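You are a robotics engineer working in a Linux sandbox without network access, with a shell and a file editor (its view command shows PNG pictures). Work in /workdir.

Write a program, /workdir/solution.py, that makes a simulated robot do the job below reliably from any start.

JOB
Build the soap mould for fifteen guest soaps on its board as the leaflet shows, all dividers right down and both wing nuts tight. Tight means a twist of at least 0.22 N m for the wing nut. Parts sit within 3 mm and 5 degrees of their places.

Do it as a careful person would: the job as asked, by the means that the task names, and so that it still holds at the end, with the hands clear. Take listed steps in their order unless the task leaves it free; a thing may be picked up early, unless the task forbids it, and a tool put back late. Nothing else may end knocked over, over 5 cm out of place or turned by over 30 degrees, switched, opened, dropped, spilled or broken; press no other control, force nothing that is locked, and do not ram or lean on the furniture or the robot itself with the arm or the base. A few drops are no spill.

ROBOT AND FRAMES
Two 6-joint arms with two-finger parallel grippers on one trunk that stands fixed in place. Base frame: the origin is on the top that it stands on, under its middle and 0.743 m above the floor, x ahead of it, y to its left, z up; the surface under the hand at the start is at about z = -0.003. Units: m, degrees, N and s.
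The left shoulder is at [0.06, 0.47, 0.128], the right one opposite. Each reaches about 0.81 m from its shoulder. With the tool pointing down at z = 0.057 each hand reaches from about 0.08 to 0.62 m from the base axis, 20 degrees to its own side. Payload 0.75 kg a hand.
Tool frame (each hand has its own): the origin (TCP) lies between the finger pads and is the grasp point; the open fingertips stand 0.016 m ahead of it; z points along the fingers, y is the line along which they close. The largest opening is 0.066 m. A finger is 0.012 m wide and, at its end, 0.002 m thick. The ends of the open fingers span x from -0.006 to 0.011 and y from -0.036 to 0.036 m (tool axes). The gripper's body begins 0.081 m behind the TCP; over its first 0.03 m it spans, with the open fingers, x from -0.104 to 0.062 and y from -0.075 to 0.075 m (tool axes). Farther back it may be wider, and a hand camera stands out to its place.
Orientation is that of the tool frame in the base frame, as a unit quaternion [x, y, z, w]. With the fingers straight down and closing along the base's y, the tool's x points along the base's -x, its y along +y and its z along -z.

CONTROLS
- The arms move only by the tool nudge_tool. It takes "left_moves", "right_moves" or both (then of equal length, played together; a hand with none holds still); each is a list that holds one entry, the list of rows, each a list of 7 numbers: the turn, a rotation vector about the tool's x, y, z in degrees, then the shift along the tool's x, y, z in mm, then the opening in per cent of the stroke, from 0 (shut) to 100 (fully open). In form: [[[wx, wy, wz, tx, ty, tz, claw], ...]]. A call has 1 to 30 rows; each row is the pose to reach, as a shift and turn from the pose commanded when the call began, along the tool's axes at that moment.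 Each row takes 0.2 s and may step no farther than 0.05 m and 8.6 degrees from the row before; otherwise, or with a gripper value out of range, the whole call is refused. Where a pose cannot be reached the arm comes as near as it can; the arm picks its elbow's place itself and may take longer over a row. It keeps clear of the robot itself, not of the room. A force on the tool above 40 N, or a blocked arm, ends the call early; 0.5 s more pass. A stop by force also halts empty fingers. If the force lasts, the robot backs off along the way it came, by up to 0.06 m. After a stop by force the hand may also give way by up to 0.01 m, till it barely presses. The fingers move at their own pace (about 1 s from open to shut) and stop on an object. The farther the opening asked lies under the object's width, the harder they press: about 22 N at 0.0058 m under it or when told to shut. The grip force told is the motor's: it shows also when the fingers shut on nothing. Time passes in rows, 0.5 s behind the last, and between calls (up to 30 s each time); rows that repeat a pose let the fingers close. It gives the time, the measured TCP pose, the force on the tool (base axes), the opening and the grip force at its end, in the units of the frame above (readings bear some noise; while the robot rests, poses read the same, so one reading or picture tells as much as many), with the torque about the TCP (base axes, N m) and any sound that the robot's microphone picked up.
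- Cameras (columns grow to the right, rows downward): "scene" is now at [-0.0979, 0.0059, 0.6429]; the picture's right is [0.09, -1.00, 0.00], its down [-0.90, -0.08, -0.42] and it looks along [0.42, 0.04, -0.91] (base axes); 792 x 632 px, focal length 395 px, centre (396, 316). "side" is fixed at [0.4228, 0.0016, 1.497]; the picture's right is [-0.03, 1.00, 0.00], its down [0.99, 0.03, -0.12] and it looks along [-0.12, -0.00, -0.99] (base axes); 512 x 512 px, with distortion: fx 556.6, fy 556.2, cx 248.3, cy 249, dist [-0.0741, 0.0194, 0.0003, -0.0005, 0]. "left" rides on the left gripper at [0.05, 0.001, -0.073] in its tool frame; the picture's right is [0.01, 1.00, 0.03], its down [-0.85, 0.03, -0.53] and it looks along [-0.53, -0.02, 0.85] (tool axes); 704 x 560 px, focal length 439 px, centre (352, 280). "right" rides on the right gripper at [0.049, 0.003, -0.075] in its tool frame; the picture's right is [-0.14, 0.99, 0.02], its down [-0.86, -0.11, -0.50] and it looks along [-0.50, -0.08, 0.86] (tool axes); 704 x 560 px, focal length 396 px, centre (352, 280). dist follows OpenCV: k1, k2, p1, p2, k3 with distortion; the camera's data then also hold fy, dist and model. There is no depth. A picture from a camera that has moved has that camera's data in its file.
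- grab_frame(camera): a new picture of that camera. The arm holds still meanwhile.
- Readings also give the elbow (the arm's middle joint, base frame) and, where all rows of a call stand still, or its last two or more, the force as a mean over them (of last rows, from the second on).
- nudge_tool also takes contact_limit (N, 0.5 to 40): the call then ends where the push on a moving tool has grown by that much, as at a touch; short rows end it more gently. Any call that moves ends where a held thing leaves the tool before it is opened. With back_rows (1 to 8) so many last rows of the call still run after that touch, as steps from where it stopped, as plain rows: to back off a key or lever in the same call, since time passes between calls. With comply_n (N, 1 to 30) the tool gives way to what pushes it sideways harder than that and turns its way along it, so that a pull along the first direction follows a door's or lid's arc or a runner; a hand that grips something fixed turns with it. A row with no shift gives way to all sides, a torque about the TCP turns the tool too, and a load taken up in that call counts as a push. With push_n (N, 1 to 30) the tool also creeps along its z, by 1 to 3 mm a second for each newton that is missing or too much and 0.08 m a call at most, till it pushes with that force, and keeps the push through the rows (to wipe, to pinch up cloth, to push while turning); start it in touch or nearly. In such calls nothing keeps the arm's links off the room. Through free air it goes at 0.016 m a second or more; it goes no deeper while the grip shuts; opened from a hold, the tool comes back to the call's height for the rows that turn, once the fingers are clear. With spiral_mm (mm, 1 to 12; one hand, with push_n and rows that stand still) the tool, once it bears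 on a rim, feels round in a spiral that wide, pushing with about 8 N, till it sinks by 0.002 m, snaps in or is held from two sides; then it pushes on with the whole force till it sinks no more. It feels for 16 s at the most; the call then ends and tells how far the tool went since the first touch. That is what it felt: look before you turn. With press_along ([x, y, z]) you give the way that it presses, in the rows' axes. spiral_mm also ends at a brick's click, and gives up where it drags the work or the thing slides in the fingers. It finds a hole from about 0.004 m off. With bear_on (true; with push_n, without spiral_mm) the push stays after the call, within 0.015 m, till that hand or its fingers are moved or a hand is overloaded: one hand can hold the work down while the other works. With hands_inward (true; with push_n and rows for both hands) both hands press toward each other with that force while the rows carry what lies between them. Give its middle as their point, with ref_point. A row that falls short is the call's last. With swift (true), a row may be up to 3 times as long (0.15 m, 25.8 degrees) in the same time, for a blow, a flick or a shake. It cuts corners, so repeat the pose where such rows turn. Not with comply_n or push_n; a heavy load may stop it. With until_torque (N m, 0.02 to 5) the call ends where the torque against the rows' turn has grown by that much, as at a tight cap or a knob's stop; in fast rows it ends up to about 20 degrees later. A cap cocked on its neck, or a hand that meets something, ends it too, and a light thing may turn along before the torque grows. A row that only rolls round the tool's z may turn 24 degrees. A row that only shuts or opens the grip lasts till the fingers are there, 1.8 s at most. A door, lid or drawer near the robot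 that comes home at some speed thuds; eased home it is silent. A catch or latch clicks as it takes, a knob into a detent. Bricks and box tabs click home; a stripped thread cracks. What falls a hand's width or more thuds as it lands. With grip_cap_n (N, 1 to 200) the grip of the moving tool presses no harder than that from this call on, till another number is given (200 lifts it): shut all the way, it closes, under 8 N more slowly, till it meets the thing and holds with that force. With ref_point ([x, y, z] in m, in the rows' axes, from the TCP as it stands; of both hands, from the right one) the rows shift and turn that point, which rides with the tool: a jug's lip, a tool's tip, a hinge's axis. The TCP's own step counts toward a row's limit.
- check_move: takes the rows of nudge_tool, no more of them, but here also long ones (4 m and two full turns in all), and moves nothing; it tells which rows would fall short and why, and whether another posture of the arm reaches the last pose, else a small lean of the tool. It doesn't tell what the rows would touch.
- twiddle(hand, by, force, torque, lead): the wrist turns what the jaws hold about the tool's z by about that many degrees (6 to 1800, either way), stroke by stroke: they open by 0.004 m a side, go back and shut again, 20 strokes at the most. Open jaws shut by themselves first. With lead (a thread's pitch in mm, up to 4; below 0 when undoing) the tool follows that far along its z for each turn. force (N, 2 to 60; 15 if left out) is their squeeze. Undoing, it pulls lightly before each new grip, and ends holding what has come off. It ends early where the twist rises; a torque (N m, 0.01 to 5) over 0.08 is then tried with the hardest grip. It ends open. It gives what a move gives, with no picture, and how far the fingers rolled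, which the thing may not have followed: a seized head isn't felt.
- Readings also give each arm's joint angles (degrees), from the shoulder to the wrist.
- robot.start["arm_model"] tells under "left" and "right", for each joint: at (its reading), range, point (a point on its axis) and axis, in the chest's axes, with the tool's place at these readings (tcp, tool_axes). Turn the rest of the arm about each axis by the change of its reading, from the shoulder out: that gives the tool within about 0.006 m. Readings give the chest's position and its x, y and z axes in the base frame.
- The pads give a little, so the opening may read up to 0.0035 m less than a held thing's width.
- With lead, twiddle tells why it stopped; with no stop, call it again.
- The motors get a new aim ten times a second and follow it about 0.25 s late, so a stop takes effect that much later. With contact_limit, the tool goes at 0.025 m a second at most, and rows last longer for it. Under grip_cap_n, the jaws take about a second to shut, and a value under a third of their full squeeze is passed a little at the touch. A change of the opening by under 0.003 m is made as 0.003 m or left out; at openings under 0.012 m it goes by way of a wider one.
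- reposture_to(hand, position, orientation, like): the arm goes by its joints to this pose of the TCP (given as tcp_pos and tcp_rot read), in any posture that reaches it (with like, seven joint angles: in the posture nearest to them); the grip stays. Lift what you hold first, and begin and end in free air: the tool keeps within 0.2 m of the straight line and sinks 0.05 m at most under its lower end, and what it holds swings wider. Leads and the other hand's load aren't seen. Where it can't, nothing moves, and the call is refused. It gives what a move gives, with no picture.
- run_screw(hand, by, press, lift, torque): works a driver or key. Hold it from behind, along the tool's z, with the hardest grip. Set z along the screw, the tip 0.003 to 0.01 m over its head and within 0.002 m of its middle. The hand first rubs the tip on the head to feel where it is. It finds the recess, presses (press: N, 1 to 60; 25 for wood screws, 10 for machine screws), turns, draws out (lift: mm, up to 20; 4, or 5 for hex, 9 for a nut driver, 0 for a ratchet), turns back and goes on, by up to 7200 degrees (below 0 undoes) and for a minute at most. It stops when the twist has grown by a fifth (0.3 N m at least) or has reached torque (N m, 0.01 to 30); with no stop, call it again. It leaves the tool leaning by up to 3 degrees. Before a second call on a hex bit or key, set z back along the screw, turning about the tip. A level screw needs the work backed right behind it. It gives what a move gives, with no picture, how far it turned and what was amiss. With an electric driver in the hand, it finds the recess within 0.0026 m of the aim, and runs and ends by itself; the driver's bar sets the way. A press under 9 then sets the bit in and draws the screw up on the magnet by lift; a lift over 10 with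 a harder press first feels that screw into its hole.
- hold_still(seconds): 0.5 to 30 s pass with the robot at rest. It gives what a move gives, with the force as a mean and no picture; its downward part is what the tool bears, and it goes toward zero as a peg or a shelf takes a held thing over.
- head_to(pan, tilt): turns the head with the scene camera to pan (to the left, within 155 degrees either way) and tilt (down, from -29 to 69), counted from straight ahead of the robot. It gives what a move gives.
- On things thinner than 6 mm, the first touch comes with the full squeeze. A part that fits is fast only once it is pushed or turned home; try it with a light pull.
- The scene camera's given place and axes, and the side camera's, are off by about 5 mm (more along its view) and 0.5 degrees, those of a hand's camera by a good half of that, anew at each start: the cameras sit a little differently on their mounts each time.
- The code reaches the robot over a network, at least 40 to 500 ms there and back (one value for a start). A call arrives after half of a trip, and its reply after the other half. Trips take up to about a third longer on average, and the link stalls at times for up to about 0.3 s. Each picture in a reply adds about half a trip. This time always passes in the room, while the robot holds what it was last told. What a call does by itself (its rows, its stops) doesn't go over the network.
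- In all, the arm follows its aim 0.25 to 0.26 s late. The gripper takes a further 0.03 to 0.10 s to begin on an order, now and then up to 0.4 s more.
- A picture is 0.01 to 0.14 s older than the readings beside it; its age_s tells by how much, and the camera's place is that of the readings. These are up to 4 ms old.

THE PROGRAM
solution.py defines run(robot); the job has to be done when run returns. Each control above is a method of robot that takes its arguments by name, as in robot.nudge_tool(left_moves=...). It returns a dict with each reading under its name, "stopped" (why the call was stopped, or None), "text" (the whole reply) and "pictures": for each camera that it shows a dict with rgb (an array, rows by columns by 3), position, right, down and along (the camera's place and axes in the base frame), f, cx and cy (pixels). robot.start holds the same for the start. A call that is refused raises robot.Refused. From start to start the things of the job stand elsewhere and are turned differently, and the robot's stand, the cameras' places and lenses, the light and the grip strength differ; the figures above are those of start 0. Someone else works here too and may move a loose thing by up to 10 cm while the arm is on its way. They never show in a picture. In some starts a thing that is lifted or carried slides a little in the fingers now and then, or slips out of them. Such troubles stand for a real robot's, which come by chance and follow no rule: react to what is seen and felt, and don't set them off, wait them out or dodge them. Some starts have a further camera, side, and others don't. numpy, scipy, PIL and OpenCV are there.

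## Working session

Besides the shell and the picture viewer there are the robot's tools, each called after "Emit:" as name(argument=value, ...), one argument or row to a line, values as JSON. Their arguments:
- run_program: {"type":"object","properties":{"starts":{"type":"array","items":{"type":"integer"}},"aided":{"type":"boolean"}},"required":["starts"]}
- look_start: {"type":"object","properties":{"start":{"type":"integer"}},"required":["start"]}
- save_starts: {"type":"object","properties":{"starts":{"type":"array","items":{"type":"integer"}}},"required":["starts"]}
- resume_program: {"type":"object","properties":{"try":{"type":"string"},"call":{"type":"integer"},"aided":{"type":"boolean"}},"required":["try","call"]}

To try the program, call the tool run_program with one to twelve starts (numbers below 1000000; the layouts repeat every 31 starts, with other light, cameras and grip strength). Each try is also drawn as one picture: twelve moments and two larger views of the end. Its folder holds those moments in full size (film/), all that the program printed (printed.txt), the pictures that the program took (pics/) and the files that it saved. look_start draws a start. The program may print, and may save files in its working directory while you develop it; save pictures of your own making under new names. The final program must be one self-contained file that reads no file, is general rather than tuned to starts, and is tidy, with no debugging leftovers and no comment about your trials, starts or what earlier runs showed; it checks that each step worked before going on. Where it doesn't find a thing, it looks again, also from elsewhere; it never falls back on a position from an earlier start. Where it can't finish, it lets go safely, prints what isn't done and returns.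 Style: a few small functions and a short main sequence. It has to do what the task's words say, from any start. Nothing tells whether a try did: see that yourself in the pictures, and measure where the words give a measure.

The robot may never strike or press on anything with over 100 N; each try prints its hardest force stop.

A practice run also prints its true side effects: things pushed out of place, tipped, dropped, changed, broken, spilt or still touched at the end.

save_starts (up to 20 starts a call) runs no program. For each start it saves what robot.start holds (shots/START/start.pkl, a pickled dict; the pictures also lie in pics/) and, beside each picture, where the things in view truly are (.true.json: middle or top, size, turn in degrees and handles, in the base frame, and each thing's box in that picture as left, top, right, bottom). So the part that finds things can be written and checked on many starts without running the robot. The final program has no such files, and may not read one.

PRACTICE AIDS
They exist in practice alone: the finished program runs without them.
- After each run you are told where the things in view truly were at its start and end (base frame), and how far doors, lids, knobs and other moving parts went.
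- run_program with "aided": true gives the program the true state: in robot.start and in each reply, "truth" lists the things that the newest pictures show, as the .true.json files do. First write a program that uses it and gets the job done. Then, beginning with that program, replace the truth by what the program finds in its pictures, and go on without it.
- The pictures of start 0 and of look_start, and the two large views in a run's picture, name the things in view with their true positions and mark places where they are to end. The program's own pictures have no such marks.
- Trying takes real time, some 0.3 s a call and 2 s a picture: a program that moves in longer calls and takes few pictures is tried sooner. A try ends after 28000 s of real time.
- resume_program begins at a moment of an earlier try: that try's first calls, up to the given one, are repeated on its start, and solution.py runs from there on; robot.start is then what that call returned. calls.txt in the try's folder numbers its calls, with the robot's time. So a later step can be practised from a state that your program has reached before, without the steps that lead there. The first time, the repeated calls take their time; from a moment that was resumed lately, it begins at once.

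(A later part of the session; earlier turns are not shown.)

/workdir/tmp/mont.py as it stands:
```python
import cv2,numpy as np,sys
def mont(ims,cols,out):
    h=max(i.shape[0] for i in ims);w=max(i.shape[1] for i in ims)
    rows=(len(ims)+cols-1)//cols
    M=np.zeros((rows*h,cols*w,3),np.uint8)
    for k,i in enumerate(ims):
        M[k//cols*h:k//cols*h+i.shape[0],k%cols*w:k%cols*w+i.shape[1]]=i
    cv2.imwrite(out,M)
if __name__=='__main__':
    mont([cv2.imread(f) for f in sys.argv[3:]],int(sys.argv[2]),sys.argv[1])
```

View /workdir/runs/003_start9/pics/000_scene.png

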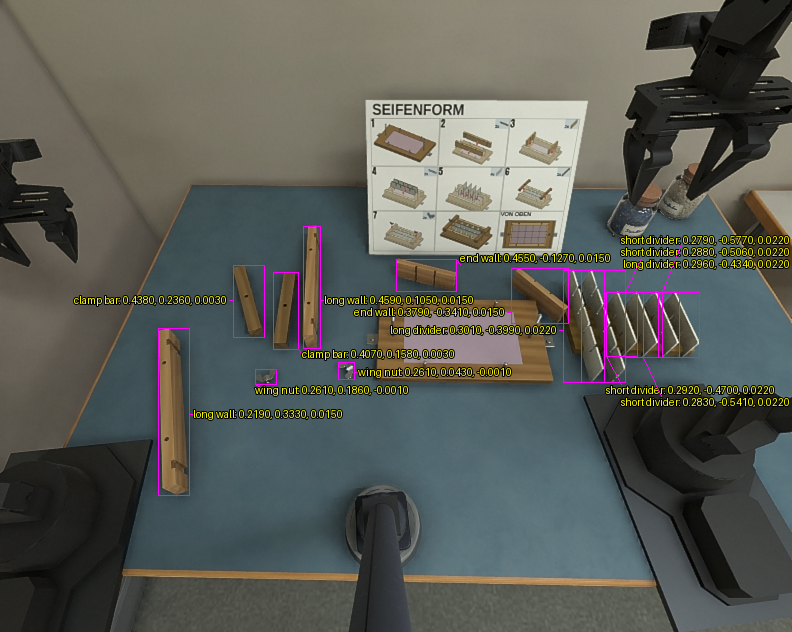

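```bash
cd /workdir; mkdir -p dev; cat > dev/lib0.py <<'E'
import numpy as np, cv2, json, pickle
from scipy.spatial.transform import Rotation as Rot
np.set_printoptions(precision=4, suppress=True, linewidth=200)
DOWN = np.diag([-1., 1., -1.])
def Rz(d): return Rot.from_euler('z', d, degrees=True).as_matrix()
def Ry(d): return Rot.from_euler('y', d, degrees=True).as_matrix()
def Rx(d): return Rot.from_euler('x', d, degrees=True).as_matrix()
class Arm:
    def __init__(s, robot, side):
        s.r, s.side = robot, side
        s.last = robot.start
        s.claw = 100
    @property
    def p(s): return np.array(s.last[s.side + '_tcp_pos'])
    @property
    def R(s): return Rot.from_quat(s.last[s.side + '_tcp_rot']).as_matrix()
    def rows(s, rows, **kw):
        s.last = s.r.nudge_tool(**{s.side + '_moves': [rows]}, **kw)
        return s.last
    def goto(s, p, R=None, claw=None, step=0.03, hold=0, **kw):
        R = s.R if R is None else R
        if claw is not None: s.claw = claw
        d = s.R.T @ (np.array(p) - s.p)
        w = Rot.from_matrix(s.R.T @ R).as_rotvec(degrees=True)
        n = int(max(1, np.ceil(np.linalg.norm(d) / step), np.ceil(np.linalg.norm(w) / 8)))
        rows = [[*map(float, w * k / n), *map(float, d * 1000 * k / n), s.claw] for k in range(1, n + 1)]
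        rows += [rows[-1]] * hold
        return s.rows(rows, **kw)
    def say(s, tag=''):
        l = s.last
        print(tag, 't', l['clock'], s.p, Rot.from_matrix(s.R @ DOWN.T).as_rotvec(degrees=True).round(2), 'F', l[s.side + '_force'], 'M', l[s.side + '_moment'], 'op', l[s.side + '_opening'], l[s.side + '_grip_force'], l[s.side + '_joint angles'], l['stopped'])
E
cat dev/lib0.py > solution.py; cat >> solution.py <<'E'
def run(robot):
    L, R = Arm(robot, 'left'), Arm(robot, 'right')
    print(robot.start.get('truth'))
    print([a for a in dir(robot) if not a.startswith('_')])
    r = robot.head_to(pan=0, tilt=55)
    print(r['text']); print(r.keys())
    robot.grab_frame(camera='scene')
    T = Ry(-30) @ DOWN
    for y, z, x in [(-0.30, 0.30, 0.58), (-0.12, 0.30, 0.58), (-0.12, 0.2, 0.53), (-0.30, 0.2, 0.53), (-0.30, 0.13, 0.5), (-0.15, 0.13, 0.5)]:
        r = R.goto([x, y, z], T)
        R.say()
        print(r['text']); print(r['pictures'].keys())
        r = robot.grab_frame(camera='right')
    print(r['text'], r.keys())
    print(r['truth'])
E
```

```text
(no output)
```

Emit:
run_program(
  starts=[9],
  aided=true,
)

```text
start 9: the program ran to its end; ended at 13 s after 14 calls; force stops 0; side effects: none; picture: runs/004_start9/film.png
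truly, at the start (base frame, m): long wall middle [0.219, 0.333, 0.015], turned 14.0 degrees; end wall middle [0.455, -0.127, 0.015], turned -114.0 degrees; long wall middle [0.459, 0.105, 0.015], turned -1.0 degrees; end wall middle [0.379, -0.341, 0.015], turned 32.0 degrees; long divider middle [0.301, -0.399, 0.022], turned -7.0 degrees; long divider middle [0.296, -0.434, 0.022], turned -7.0 degrees; short divider middle [0.292, -0.47, 0.022], turned -7.0 degrees; short divider middle [0.288, -0.506, 0.022], turned -7.0 degrees; short divider middle [0.283, -0.541, 0.022], turned -7.0 degrees; short divider middle [0.279, -0.577, 0.022], turned -7.0 degrees; clamp bar middle [0.407, 0.158, 0.003], turned -94.0 degrees; clamp bar middle [0.438, 0.236, 0.003], turned 107.0 degrees; wing nut middle [0.261, 0.043, -0.001], turned -151.0 degrees; wing nut middle [0.261, 0.186, -0.001], turned 108.0 degrees
truly, at the end (base frame, m): long wall middle [0.219, 0.333, 0.015], turned 14.0 degrees; end wall middle [0.455, -0.127, 0.015], turned -114.0 degrees; long wall middle [0.459, 0.105, 0.015], turned -1.0 degrees; end wall middle [0.379, -0.341, 0.015], turned 32.0 degrees; long divider middle [0.301, -0.399, 0.022], turned -7.0 degrees; long divider middle [0.296, -0.434, 0.022], turned -7.0 degrees; short divider middle [0.292, -0.47, 0.022], turned -7.0 degrees; short divider middle [0.288, -0.506, 0.022], turned -7.0 degrees; short divider middle [0.283, -0.541, 0.022], turned -7.0 degrees; short divider middle [0.279, -0.577, 0.022], turned -7.0 degrees; clamp bar middle [0.407, 0.158, 0.003], turned -94.0 degrees; clamp bar middle [0.438, 0.236, 0.003], turned 107.0 degrees; wing nut middle [0.261, 0.043, -0.001], turned -151.0 degrees; wing nut middle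 [0.261, 0.186, -0.001], turned 108.0 degrees; leaflet middle [0.614, -0.235, 0.125], turned -96.0 degrees
, 55.5, 54.7]
right_elbow: [0.1821, -0.3529, 0.3829]
right joints allow a turn about the tool's z of: [120.0, -230.0]
chest position: [-0.0001, -0.0001, 0.128]
chest axes: [[1.0, 0.0, 0.0], [0.0, 1.0, 0.0], [0.0, 0.0, 1.0]]
head pan, tilt: [-0.1, 55.0]
dict_keys([])
taken dict_keys(['stopped', 'text', 'taken', 'truth', 'pictures'])
[{'name': 'long wall', 'centre': [0.219, 0.333, 0.015], 'size': [0.284, 0.018, 0.045], 'yaw': 14.0, 'tilt': 0, 'foot_top_z': [-0.008, 0.037]}, {'name': 'end wall', 'centre': [0.455, -0.127, 0.015], 'size': [0.123, 0.012, 0.045], 'yaw': -114.0, 'tilt': 0, 'foot_top_z': [-0.008, 0.037]}, {'name': 'long wall', 'centre': [0.459, 0.105, 0.015], 'size': [0.284, 0.018, 0.045], 'yaw': -1.0, 'tilt': 0, 'foot_top_z': [-0.008, 0.037]}, {'name': 'end wall', 'centre': [0.379, -0.341, 0.015], 'size': [0.123, 0.012, 0.045], 'yaw': 32.0, 'tilt': 0, 'foot_top_z': [-0.008, 0.037]}, {'name': 'long divider', 'centre': [0.301, -0.399, 0.022], 'size': [0.219, 0.003, 0.052], 'yaw': -7.0, 'tilt': 0, 'foot_top_z': [-0.004, 0.048]}, {'name': 'long divider', 'centre': [0.296, -0.434, 0.022], 'size': [0.219, 0.003, 0.052], 'yaw': -7.0, 'tilt': 0, 'foot_top_z': [-0.004, 0.048]}, {'name': 'short divider', 'centre': [0.292, -0.47, 0.022], 'size': [0.113, 0.003, 0.052], 'yaw': -7.0, 'tilt': 0, 'foot_top_z': [-0.004, 0.048]}, {'name': 'short divider', 'centre': [0.288, -0.506, 0.022], 'size': [0.113, 0.003, 0.052], 'yaw': -7.0, 'tilt': 0, 'foot_top_z': [-0.004, 0.048]}, {'name': 'short divider', 'centre': [0.283, -0.541, 0.022], 'size': [0.113, 0.003, 0.052], 'yaw': -7.0, 'tilt': 0, 'foot_top_z': [-0.004, 0.048]}, {'name': 'short divider', 'centre': [0.279, -0.577, 0.022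], 'size': [0.113, 0.003, 0.052], 'yaw': -7.0, 'tilt': 0, 'foot_top_z': [-0.004, 0.048]}, {'name': 'clamp bar', 'centre': [0.407, 0.158, 0.003], 'size': [0.024, 0.172, 0.021], 'yaw': -94.0, 'tilt': 0, 'foot_top_z': [-0.008, 0.013]}, {'name': 'clamp bar', 'centre': [0.438, 0.236, 0.003], 'size': [0.024, 0.172, 0.021], 'yaw': 107.0, 'tilt': 0, 'foot_top_z': [-0.008, 0.013]}, {'name': 'wing nut', 'centre': [0.261, 0.043, -0.001], 'size': [0.036, 0.014, 0.021], 'yaw': -151.0, 'tilt': 90, 'foot_top_z': [-0.008, 0.006]}, {'name': 'wing nut', 'centre': [0.261, 0.186, -0.001], 'size': [0.036, 0.014, 0.021], 'yaw': 108.0, 'tilt': 90, 'foot_top_z': [-0.008, 0.006]}, {'name': 'leaflet', 'centre': [0.614, -0.235, 0.125], 'size': [0.42, 0.193, 0.265], 'yaw': -96.0, 'tilt': 0, 'foot_top_z': [-0.008, 0.257]}]
```

```bash
cd /workdir/runs/004_start9; ls . pics film; cat calls.txt | cut -c1-300; grep -v "^\[{" printed.txt | cut -c1-330 | head -52; grep "^ t" printed.txt; cd pics; python3 /workdir/tmp/mont.py /workdir/tmp/m.png 2 $(ls *right.png | tail -6)
```

```text
.:
calls.txt
film
film.png
pics
printed.txt
solution.py

film:
00_0s.png
01_0s.png
02_1s.png
03_1s.png
04_1s.png
05_7s.png
06_7s.png
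07_13s.png
08_13s.png
09_13s.png
10_13s.png
11_13s.png

pics:
000_left.json
000_left.png
000_right.json
000_right.png
000_scene.json
000_scene.png
000_side.json
000_side.png
002_scene.json
002_scene.png
004_right.json
004_right.png
006_right.json
006_right.png
009_right.json
009_right.png
011_right.json
011_right.png
013_right.json
013_right.png
016_right.json
016_right.png
1 1.1 s head_to
2 1.2 s grab_frame
3 4.2 s nudge_tool
4 4.3 s grab_frame
5 5.8 s nudge_tool
6 5.8 s grab_frame
7 7.5 s nudge_tool
8 7.5 s grab_frame
9 9.5 s nudge_tool
10 9.6 s grab_frame
11 11.0 s nudge_tool
12 11.0 s grab_frame
13 12.8 s nudge_tool
14 12.9 s grab_frame
['Refused', 'start']
clock: 1.1
left_tcp_pos: [0.395, 0.4698, 0.2044]
left_tcp_rot: [0.0, 1.0, 0.001, -0.005]
left_force: [0.0, -0.3, 1.2]
left_moment: [0.07, 0.2, 0.0]
left_opening: 0.066
left_grip_force: 0.0
left_joint angles: [0.1, -4.0, 0.0, 99.3, -0.1, 85.4, 0.1]
left_elbow: [0.098, 0.47, 0.4311]
right_tcp_pos: [0.2482, -0.3376, 0.3734]
right_tcp_rot: [0.0, 1.0, -0.003, -0.003]
right_force: [0.2, 0.7, -0.5]
right_moment: [0.03, -0.04, 0.0]
right_opening: 0.066
right_grip_force: 0.0
right_joint angles: [35.2, -17.5, 0.0, 79.4, -0.1, 118.5, 35.1]
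right_elbow: [0.0329, -0.4889, 0.4321]
chest position: [-0.0001, -0.0001, 0.128]
chest axes: [[1.0, 0.0, 0.0], [0.0, 1.0, 0.0], [0.0, 0.0, 1.0]]
head pan, tilt: [-0.1, 55.0]
dict_keys(['stopped', 'text', 'clock', 'left_tcp_pos', 'left_tcp_rot', 'left_force', 'left_moment', 'left_opening', 'left_grip_force', 'left_joint angles', 'left_elbow', 'right_tcp_pos', 'right_tcp_rot', 'right_force', 'right_moment', 'right_opening', 'right_grip_force', 'right_joint angles', 'right_elbow', 'chest position', 'ch
 t 4.2 [ 0.5752 -0.3002  0.299 ] [  0.23 -29.07  -0.12] F [-18.6, -6.9, -10.7] M [-0.01, 0.38, -0.08] op 0.066 0.0 [22.0, 21.3, 0.0, 51.7, -10.4, 79.9, 21.4] None
clock: 4.2
left_tcp_pos: [0.395, 0.4698, 0.2044]
left_tcp_rot: [0.0, 1.0, 0.001, -0.005]
left_force: [0.1, -0.3, 1.4]
left_moment: [0.1, 0.18, 0.01]
left_opening: 0.066
left_grip_force: 0.0
left_joint angles: [0.1, -4.0, 0.0, 99.3, -0.1, 85.4, 0.1]
left_elbow: [0.098, 0.47, 0.4311]
right_tcp_pos: [0.5752, -0.3002, 0.299]
right_tcp_rot: [0.001, 0.968, 0.002, 0.251]
right_force: [-18.6, -6.9, -10.7]
right_moment: [-0.01, 0.38, -0.08]
right_opening: 0.066
right_grip_force: 0.0
right_joint angles: [22.0, 21.3, 0.0, 51.7, -10.4, 79.9, 21.4]
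right_elbow: [0.212, -0.4079, 0.3859]
right joints allow a turn about the tool's z of: [150.0, -190.0]
chest position: [-0.0001, -0.0001, 0.128]
chest axes: [[1.0, 0.0, 0.0], [0.0, 1.0, 0.0], [0.0, 0.0, 1.0]]
head pan, tilt: [-0.1, 55.0]
dict_keys([])
 t 5.8 [ 0.5814 -0.2035  0.296 ] [ -0.46 -29.8    0.23] F [-11.3, -5.7, -4.8] M [0.05, -0.29, 0.04] op 0.066 0.0 [32.4, 42.4, 0.0, 15.4, -15.9, 96.4, 26.7] None
clock: 5.8
left_tcp_pos: [0.395, 0.4698, 0.2044]
left_tcp_rot: [0.0, 1.0, 0.001, -0.005]
left_force: [0.5, 0.0, 0.7]
left_moment: [0.06, 0.17, 0.0]
left_opening: 0.066
 t 4.2 [ 0.5752 -0.3002  0.299 ] [  0.23 -29.07  -0.12] F [-18.6, -6.9, -10.7] M [-0.01, 0.38, -0.08] op 0.066 0.0 [22.0, 21.3, 0.0, 51.7, -10.4, 79.9, 21.4] None
 t 5.8 [ 0.5814 -0.2035  0.296 ] [ -0.46 -29.8    0.23] F [-11.3, -5.7, -4.8] M [0.05, -0.29, 0.04] op 0.066 0.0 [32.4, 42.4, 0.0, 15.4, -15.9, 96.4, 26.7] None
 t 7.5 [ 0.5331 -0.119   0.1813] [ -1.27 -28.82   0.23] F [21.0, 19.7, 4.2] M [-0.16, 0.28, -0.11] op 0.066 0.1 [43.3, 34.3, 0.0, 53.0, -21.1, 72.9, 45.7] None
 t 9.5 [ 0.5301 -0.2971  0.2041] [  0.93 -30.13  -0.12] F [16.2, 8.2, 3.4] M [-0.2, 0.26, -0.08] op 0.066 0.0 [24.7, 9.8, 0.0, 87.3, -13.8, 55.8, 29.9] None
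 t 11.0 [ 0.5015 -0.3052  0.1283] [  0.23 -30.16  -0.23] F [11.4, 4.1, -3.6] M [0.21, -0.1, 0.05] op 0.066 0.0 [25.7, 8.2, 0.0, 104.5, -19.1, 41.2, 37.5] None
 t 12.8 [ 0.497  -0.15    0.1423] [  0.35 -31.32  -0.23] F [-11.8, -11.9, -3.2] M [0.24, -0.09, 0.11] op 0.066 0.1 [43.8, 22.4, 0.0, 81.0, -25.5, 55.5, 54.7] None
```

View /workdir/tmp/m.png

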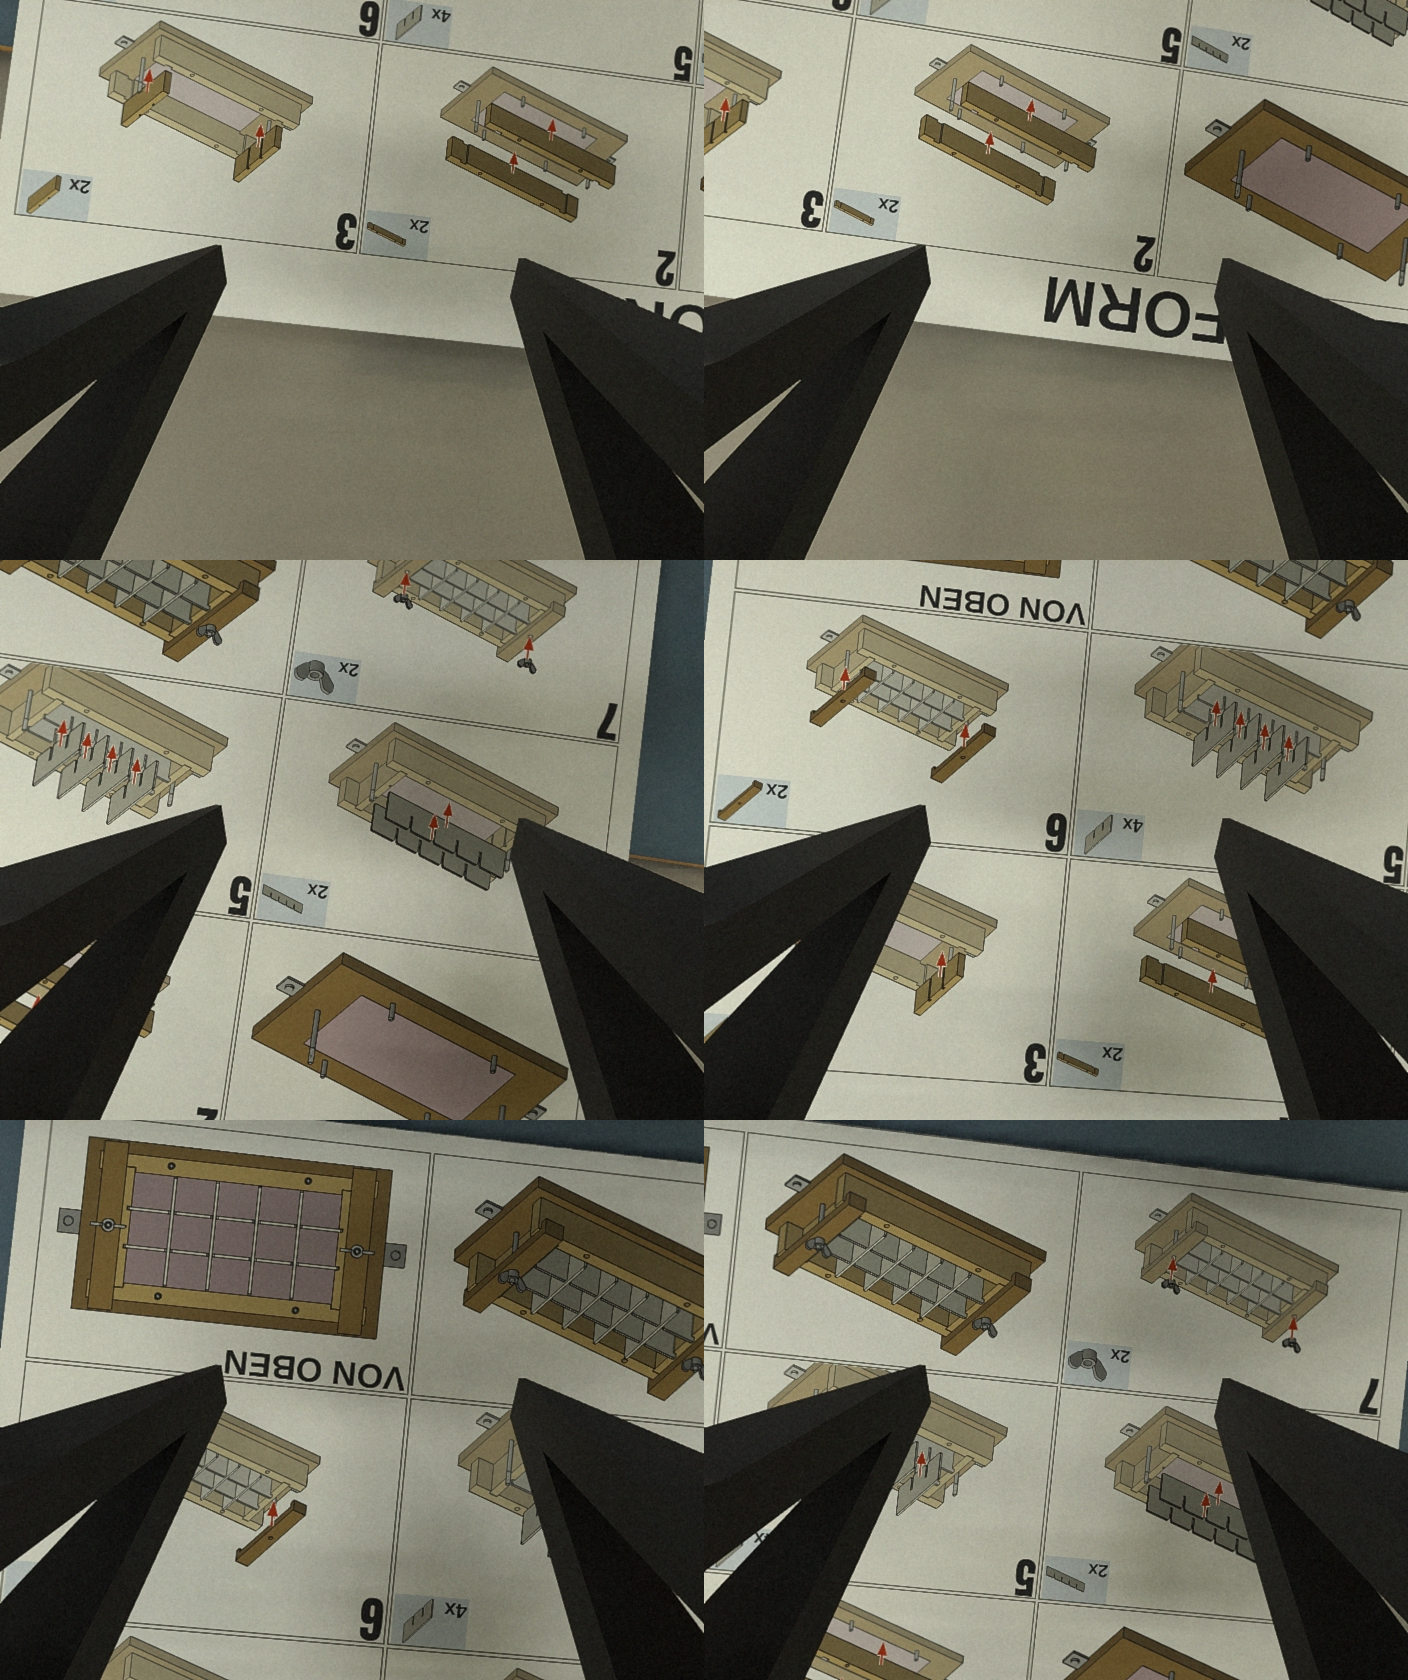

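```bash
cd /workdir/runs/004_start9/pics; python3 - <<'E'
import sys; sys.path.insert(0,'/workdir/tmp')
from mont import *
def c(f,x0,y0,x1,y1):
    im=cv2.imread(f)[y0:y1,x0:x1][::-1,::-1]
    s=760/im.shape[1]
    return np.clip(cv2.resize(im,None,fx=s,fy=s,interpolation=cv2.INTER_CUBIC)*1.35,0,255).astype(np.uint8)
mont([c('013_right.png',50,5,420,230),c('016_right.png',50,20,360,240),c('004_right.png',90,10,330,190),c('011_right.png',0,40,320,270)],2,'/workdir/tmp/m.png')
E
```

```text
(no output)
```

View /workdir/tmp/m.png

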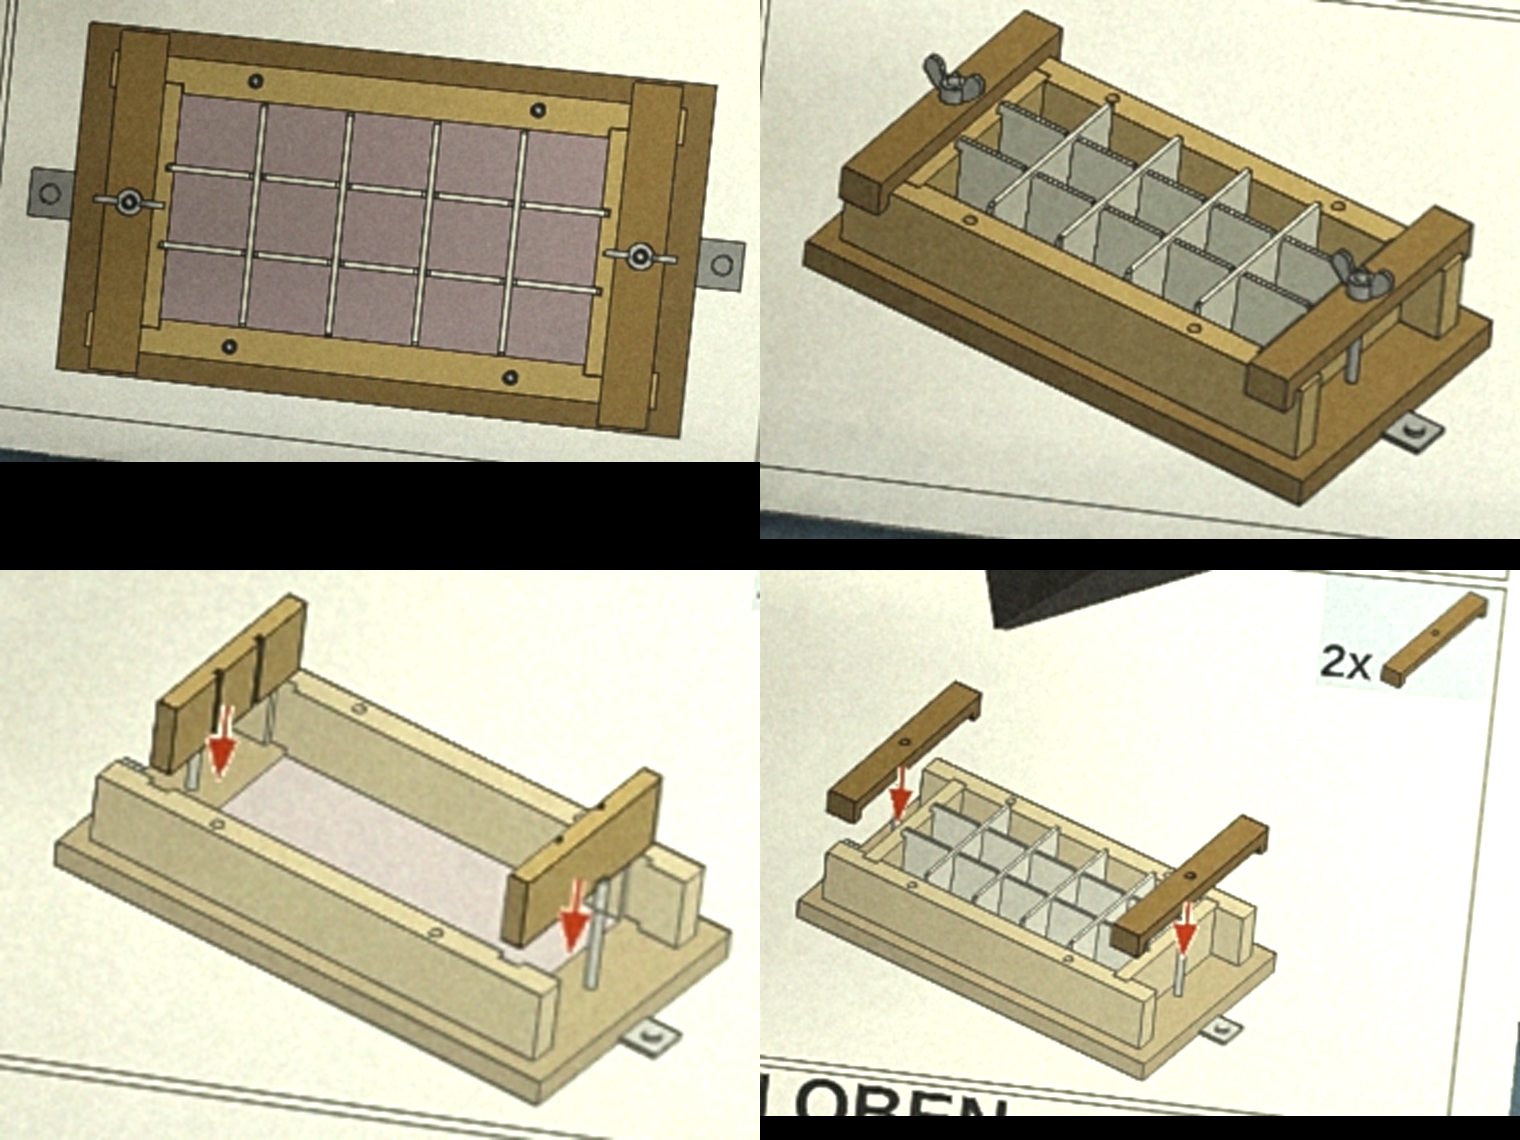

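```bash
cd /workdir; cat > dev/lib1.py <<'E'
import numpy as np, cv2, json, pickle, time
from scipy.spatial.transform import Rotation as Rot
np.set_printoptions(precision=4, suppress=True, linewidth=200)
DOWN = np.diag([-1., 1., -1.])
def Rz(d): return Rot.from_euler('z', d, degrees=True).as_matrix()
def Ry(d): return Rot.from_euler('y', d, degrees=True).as_matrix()
def Rx(d): return Rot.from_euler('x', d, degrees=True).as_matrix()
def pose(p=(0, 0, 0), R=np.eye(3)):
    T = np.eye(4); T[:3, :3] = R; T[:3, 3] = p; return T
inv = np.linalg.inv
def rotvec(R): return Rot.from_matrix(R).as_rotvec()
def rotm(w): return Rot.from_rotvec(w).as_matrix()
J6 = [0, 1, 3, 4, 5, 6]
class Kin:
    def __init__(s, start, side):
        m = start['arm_model'][side]
        c = np.array(start['chest position'])
        s.q0 = np.radians(m['at'])[J6]
        s.lim = np.radians(m['range'])[J6]
        s.pt = np.array(m['point'])[J6] + c
        ax = np.array(m['axis'])[J6]
        s.ax = ax / np.linalg.norm(ax, axis=1)[:, None]
        s.T0 = pose(np.array(m['tcp']) + c, Rot.from_matrix(np.array(m['tool_axes']).T).as_matrix())
    def fk(s, q, jac=False):
        T = np.eye(4); A = []; P = []
        for a, p, d in zip(s.ax, s.pt, q - s.q0):
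            A.append(T[:3, :3] @ a); P.append(T[:3, :3] @ p + T[:3, 3])
            R = rotm(a * d); T = T @ pose(p - R @ p, R)
        T = T @ s.T0
        if not jac: return T
        A = np.array(A)
        return T, np.vstack([np.cross(A, T[:3, 3] - np.array(P)).T, A.T])
    def ik(s, T, q):
        q = q.copy()
        for _ in range(60):
            F, J = s.fk(q, True)
            e = np.r_[T[:3, 3] - F[:3, 3], rotvec(T[:3, :3] @ F[:3, :3].T)]
            if np.abs(e).max() < 1e-6: break
            d = np.linalg.solve(J.T @ J + 1e-6 * np.eye(6), J.T @ e)
            q += d * min(1, 0.3 / np.abs(d).max())
        return q
class Log:
    def __init__(s, robot):
        s.r = robot; s.start = robot.start; s.Refused = robot.Refused; s.log = []; s.last = robot.start
        s.add('start', {}, robot.start)
    def add(s, name, kw, r):
        d = dict(r); d['pictures'] = {k: {a: b for a, b in v.items() if a != 'rgb'} for k, v in r['pictures'].items()}
        s.log.append(dict(name=name, kw=kw, r=d))
    def __getattr__(s, name):
        def f(**kw):
            r = getattr(s.r, name)(**kw); s.add(name, kw, r)
            if 'left_tcp_pos' in r: s.last = r
            return r
        return f
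    def note(s, **kw): s.log[-1].update(kw)
    def save(s): pickle.dump(s.log, open('log.pkl', 'wb'))
class Arm:
    def __init__(s, robot, side):
        s.r, s.side = robot, side
        s.kin = Kin(robot.start, side)
        s.claw = 100
        s.cmd = s.T
    @property
    def T(s): return pose(s.r.last[s.side + '_tcp_pos'], Rot.from_quat(s.r.last[s.side + '_tcp_rot']).as_matrix())
    @property
    def q(s): return np.radians(s.r.last[s.side + '_joint angles'])[J6]
    def anchor(s, T):
        s.r.reposture_to(hand=s.side, position=T[:3, 3].tolist(), orientation=Rot.from_matrix(T[:3, :3]).as_quat().tolist(), like=s.r.last[s.side + '_joint angles'])
        s.cmd = T; s.r.note(side=s.side, cmd=T)
    def path(s, Ts, **kw):
        rows = []
        for T in Ts:
            D = inv(s.cmd) @ T
            rows.append([*np.degrees(rotvec(D[:3, :3])).tolist(), *(D[:3, 3] * 1000).tolist(), s.claw])
        r = s.r.nudge_tool(**{s.side + '_moves': [rows]}, **kw)
        s.cmd = Ts[-1]; s.r.note(side=s.side, cmd=s.cmd)
        if r['stopped']: print('STOP', r['stopped'])
        return r
    def goto(s, T, claw=None, step=0.04, hold=0, **kw):
        if claw is not None: s.claw = claw
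        d = T[:3, 3] - s.cmd[:3, 3]; w = rotvec(s.cmd[:3, :3].T @ T[:3, :3])
        n = int(max(1, np.ceil(np.linalg.norm(d) / step), np.ceil(np.degrees(np.linalg.norm(w)) / 8)))
        return s.path([pose(s.cmd[:3, 3] + d * k / n, s.cmd[:3, :3] @ rotm(w * k / n)) for k in range(1, n + 1)] + [T] * hold, **kw)
    def pic(s): return s.r.grab_frame(camera=s.side)['pictures'][s.side]
    def say(s, tag=''):
        l = s.r.last
        print(tag, 't', l['clock'], s.T[:3, 3], np.degrees(rotvec(s.T[:3, :3] @ DOWN.T)).round(2), 'F', l[s.side + '_force'], 'M', l[s.side + '_moment'], 'op', l[s.side + '_opening'], l[s.side + '_grip_force'], l['stopped'])
def view(pt, yaw, pitch, dist):
    """tool pose that puts pt at dist from the camera, 12 degrees above the picture's middle"""
    R = Rz(yaw) @ Ry(-pitch) @ DOWN
    c = np.array([0.05, 0, -0.074]) + dist * np.array([-np.sin(0.33), 0, np.cos(0.33)])
    return pose(np.array(pt) - R @ c, R)
def run(robot):
    robot = Log(robot)
    try: main(robot)
    finally: robot.save()
E
cat dev/lib1.py > solution.py; cat >> solution.py <<'E'
def main(robot):
    L, R = Arm(robot, 'left'), Arm(robot, 'right')
    print(L.kin.T0 - L.T)
    L.anchor(pose([0.3, 0.45, 0.3], DOWN)); R.anchor(pose([0.3, -0.45, 0.3], DOWN))
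    robot.head_to(pan=0, tilt=60); robot.grab_frame(camera='scene')
    B = [0.28, -0.01, 0.01]
    for a, sg in ((R, 1), (L, -1)):
        for yaw, pitch, d in [(0, 0, .35), (0, -15, .33), (45, 0, .3), (90, 0, .3), (90, 25, .3), (90, 45, .3), (135, 0, .28), (180, 0, .28), (90, 0, .22), (0, 0, .22), (-45, 0, .25), (-90, 0, .25), (0, 0, .25)]:
            a.goto(view(B, yaw * sg, pitch, d)); a.pic()
        if sg == 1:
            for pt, yaw, pitch, d in [([.316, -.28, .05], 0, 0, .22), ([.316, -.25, .05], 90, 10, .16), ([.316, -.226, .04], 0, 0, .16), ([.316, -.226, .04], -90, 15, .17), ([.413, -.164, .03], -59, 15, .16), ([.413, -.164, .04], 31, 0, .15), ([.413, -.164, .03], 121, 10, .16), ([.319, -.406, .03], 90, 10, .18)]:
                a.goto(view(pt, yaw, pitch, d)); a.pic()
        else:
            for pt, yaw, pitch, d in [([.28, .11, .05], -90, 25, .15), ([.36, .215, .03], -90, 10, .15), ([.36, .215, .04], 0, -10, .14), ([.36, .215, .03], 90, 15, .15), ([.308, .469, .01], 60, 25, .19), ([.186, .316, 0], 0, 0, .125), ([.186, .316, 0], -90, 20, .135), ([.186, .316, 0], -180, 20, .135)]:
                a.goto(view(pt, yaw, pitch, d)); a.pic()
            a.goto(pose([0.3, 0.35, 0.2], Rz(-90) @ DOWN))
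        a.goto(pose([0.3, -0.45 * sg, 0.3], DOWN))
    rng = np.random.default_rng(0)
    for a, sg in ((R, 1), (L, -1)):
        T = pose([0.3, -0.05 * sg, 0.16], DOWN)
        a.goto(T)
        q = a.kin.ik(T, a.q)
        for k in list(range(0, 8)) + list(range(8, -8, -1)) + list(range(-8, 1)):
            a.path([a.kin.fk(q + np.radians(0.2 * k))]); robot.note(tag='step')
        for k in range(8):
            q1 = q + np.radians(rng.normal(size=6) * 1.5)
            a.goto(a.kin.fk(q1)); robot.note(tag='plain')
            robot.hold_still(seconds=2); robot.note(tag='hold', side=a.side, cmd=a.cmd)
            a.path([a.kin.fk(q1 + np.radians(1.2 * (1 - i / 14) * (-1) ** i)) for i in range(15) for _ in range(2)]); robot.note(tag='dither')
        a.goto(pose([0.3, -0.45 * sg, 0.3], DOWN))
E
```

```text
(no output)
```

Emit:
run_program(
  starts=[0],
  aided=true,
)

```text
start 0: the program ran to its end; ended at 305 s after 209 calls; force stops 0; side effects: none; picture: runs/005_start0/film.png
truly, at the start (base frame, m): long wall middle [0.265, 0.217, 0.019], turned -2.0 degrees; end wall middle [0.42, 0.001, 0.019], turned 78.0 degrees; long wall middle [0.339, 0.278, 0.019], turned 10.0 degrees; end wall middle [0.413, -0.164, 0.019], turned 31.0 degrees; long divider middle [0.316, -0.226, 0.027], turned 1.0 degrees; long divider middle [0.316, -0.262, 0.027], turned 1.0 degrees; short divider middle [0.317, -0.298, 0.027], turned 1.0 degrees; short divider middle [0.318, -0.334, 0.027], turned 1.0 degrees; short divider middle [0.318, -0.37, 0.027], turned 1.0 degrees; short divider middle [0.319, -0.406, 0.027], turned 1.0 degrees; clamp bar middle [0.364, 0.357, 0.007], turned 95.0 degrees; clamp bar middle [0.308, 0.469, 0.007], turned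 76.0 degrees; wing nut middle [0.111, 0.342, 0.003], turned -139.0 degrees; wing nut middle [0.186, 0.316, 0.003], turned 96.0 degrees; leaflet middle [0.618, 0.03, 0.129], turned -85.0 degrees; cornflower jar middle [0.603, -0.378, 0.053], turned -115.0 degrees
truly, at the end (base frame, m): long wall middle [0.265, 0.217, 0.019], turned -2.0 degrees; end wall middle [0.42, 0.001, 0.019], turned 78.0 degrees; long wall middle [0.339, 0.278, 0.019], turned 10.0 degrees; end wall middle [0.413, -0.164, 0.019], turned 31.0 degrees; long divider middle [0.316, -0.226, 0.027], turned 1.0 degrees; long divider middle [0.316, -0.262, 0.027], turned 1.0 degrees; short divider middle [0.317, -0.298, 0.027], turned 1.0 degrees; short divider middle [0.318, -0.334, 0.027], turned 1.0 degrees; short divider middle [0.318, -0.37, 0.027], turned 1.0 degrees; short divider middle [0.319, -0.406, 0.027], turned 1.0 degrees; clamp bar middle [0.364, 0.357, 0.007], turned 95.0 degrees; clamp bar middle [0.308, 0.469, 0.007], turned 76.0 degrees; wing nut middle [0.111, 0.342, 0.003], turned -139.0 degrees; wing nut middle [0.186, 0.316, 0.003], turned 96.0 degrees; leaflet middle [0.618, 0.03, 0.129], turned -85.0 degrees; cornflower jar middle [0.603, -0.378, 0.053], turned -115.0 degrees
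[[ 0.     -0.001  -0.0015  0.0001]
 [-0.0011  0.     -0.0005  0.    ]
 [ 0.0014 -0.0005  0.     -0.0001]
 [ 0.      0.      0.      0.    ]]
```

```bash
cd /workdir; ls runs; ls runs/005*/ runs/005*/pics | grep -v json | tr '\n' ' '
```

```text
003_start9
004_start9
005_start0
runs/005_start0/: calls.txt film film.png log.pkl pics printed.txt solution.py  runs/005_start0/pics: 000_left.png 000_right.png 000_scene.png 000_side.png 005_scene.png 007_right.png 009_right.png 012_right.png 014_right.png 016_right.png 019_right.png 021_right.png 023_right.png 026_right.png 028_right.png 031_right.png 033_right.png 036_right.png 038_right.png 041_right.png 043_right.png 046_right.png 048_right.png 050_right.png 053_right.png 055_right.png 059_left.png 061_left.png 064_left.png 066_left.png 068_left.png 071_left.png 073_left.png 075_left.png 078_left.png 080_left.png 083_left.png 085_left.png 088_left.png 090_left.png 092_left.png 095_left.png 097_left.png 100_left.png 102_left.png 105_left.png 107_left.png 
```

```bash
cd /workdir/runs/005_start0/pics; python3 /workdir/tmp/mont.py /workdir/tmp/m.png 2 014_right.png 026_right.png 041_right.png 046_right.png 048_right.png 055_right.png;  python3 /workdir/tmp/mont.py /workdir/tmp/m1.png 2 090_left.png 095_left.png 097_left.png 100_left.png 102_left.png 105_left.png
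```

```text
(no output)
```

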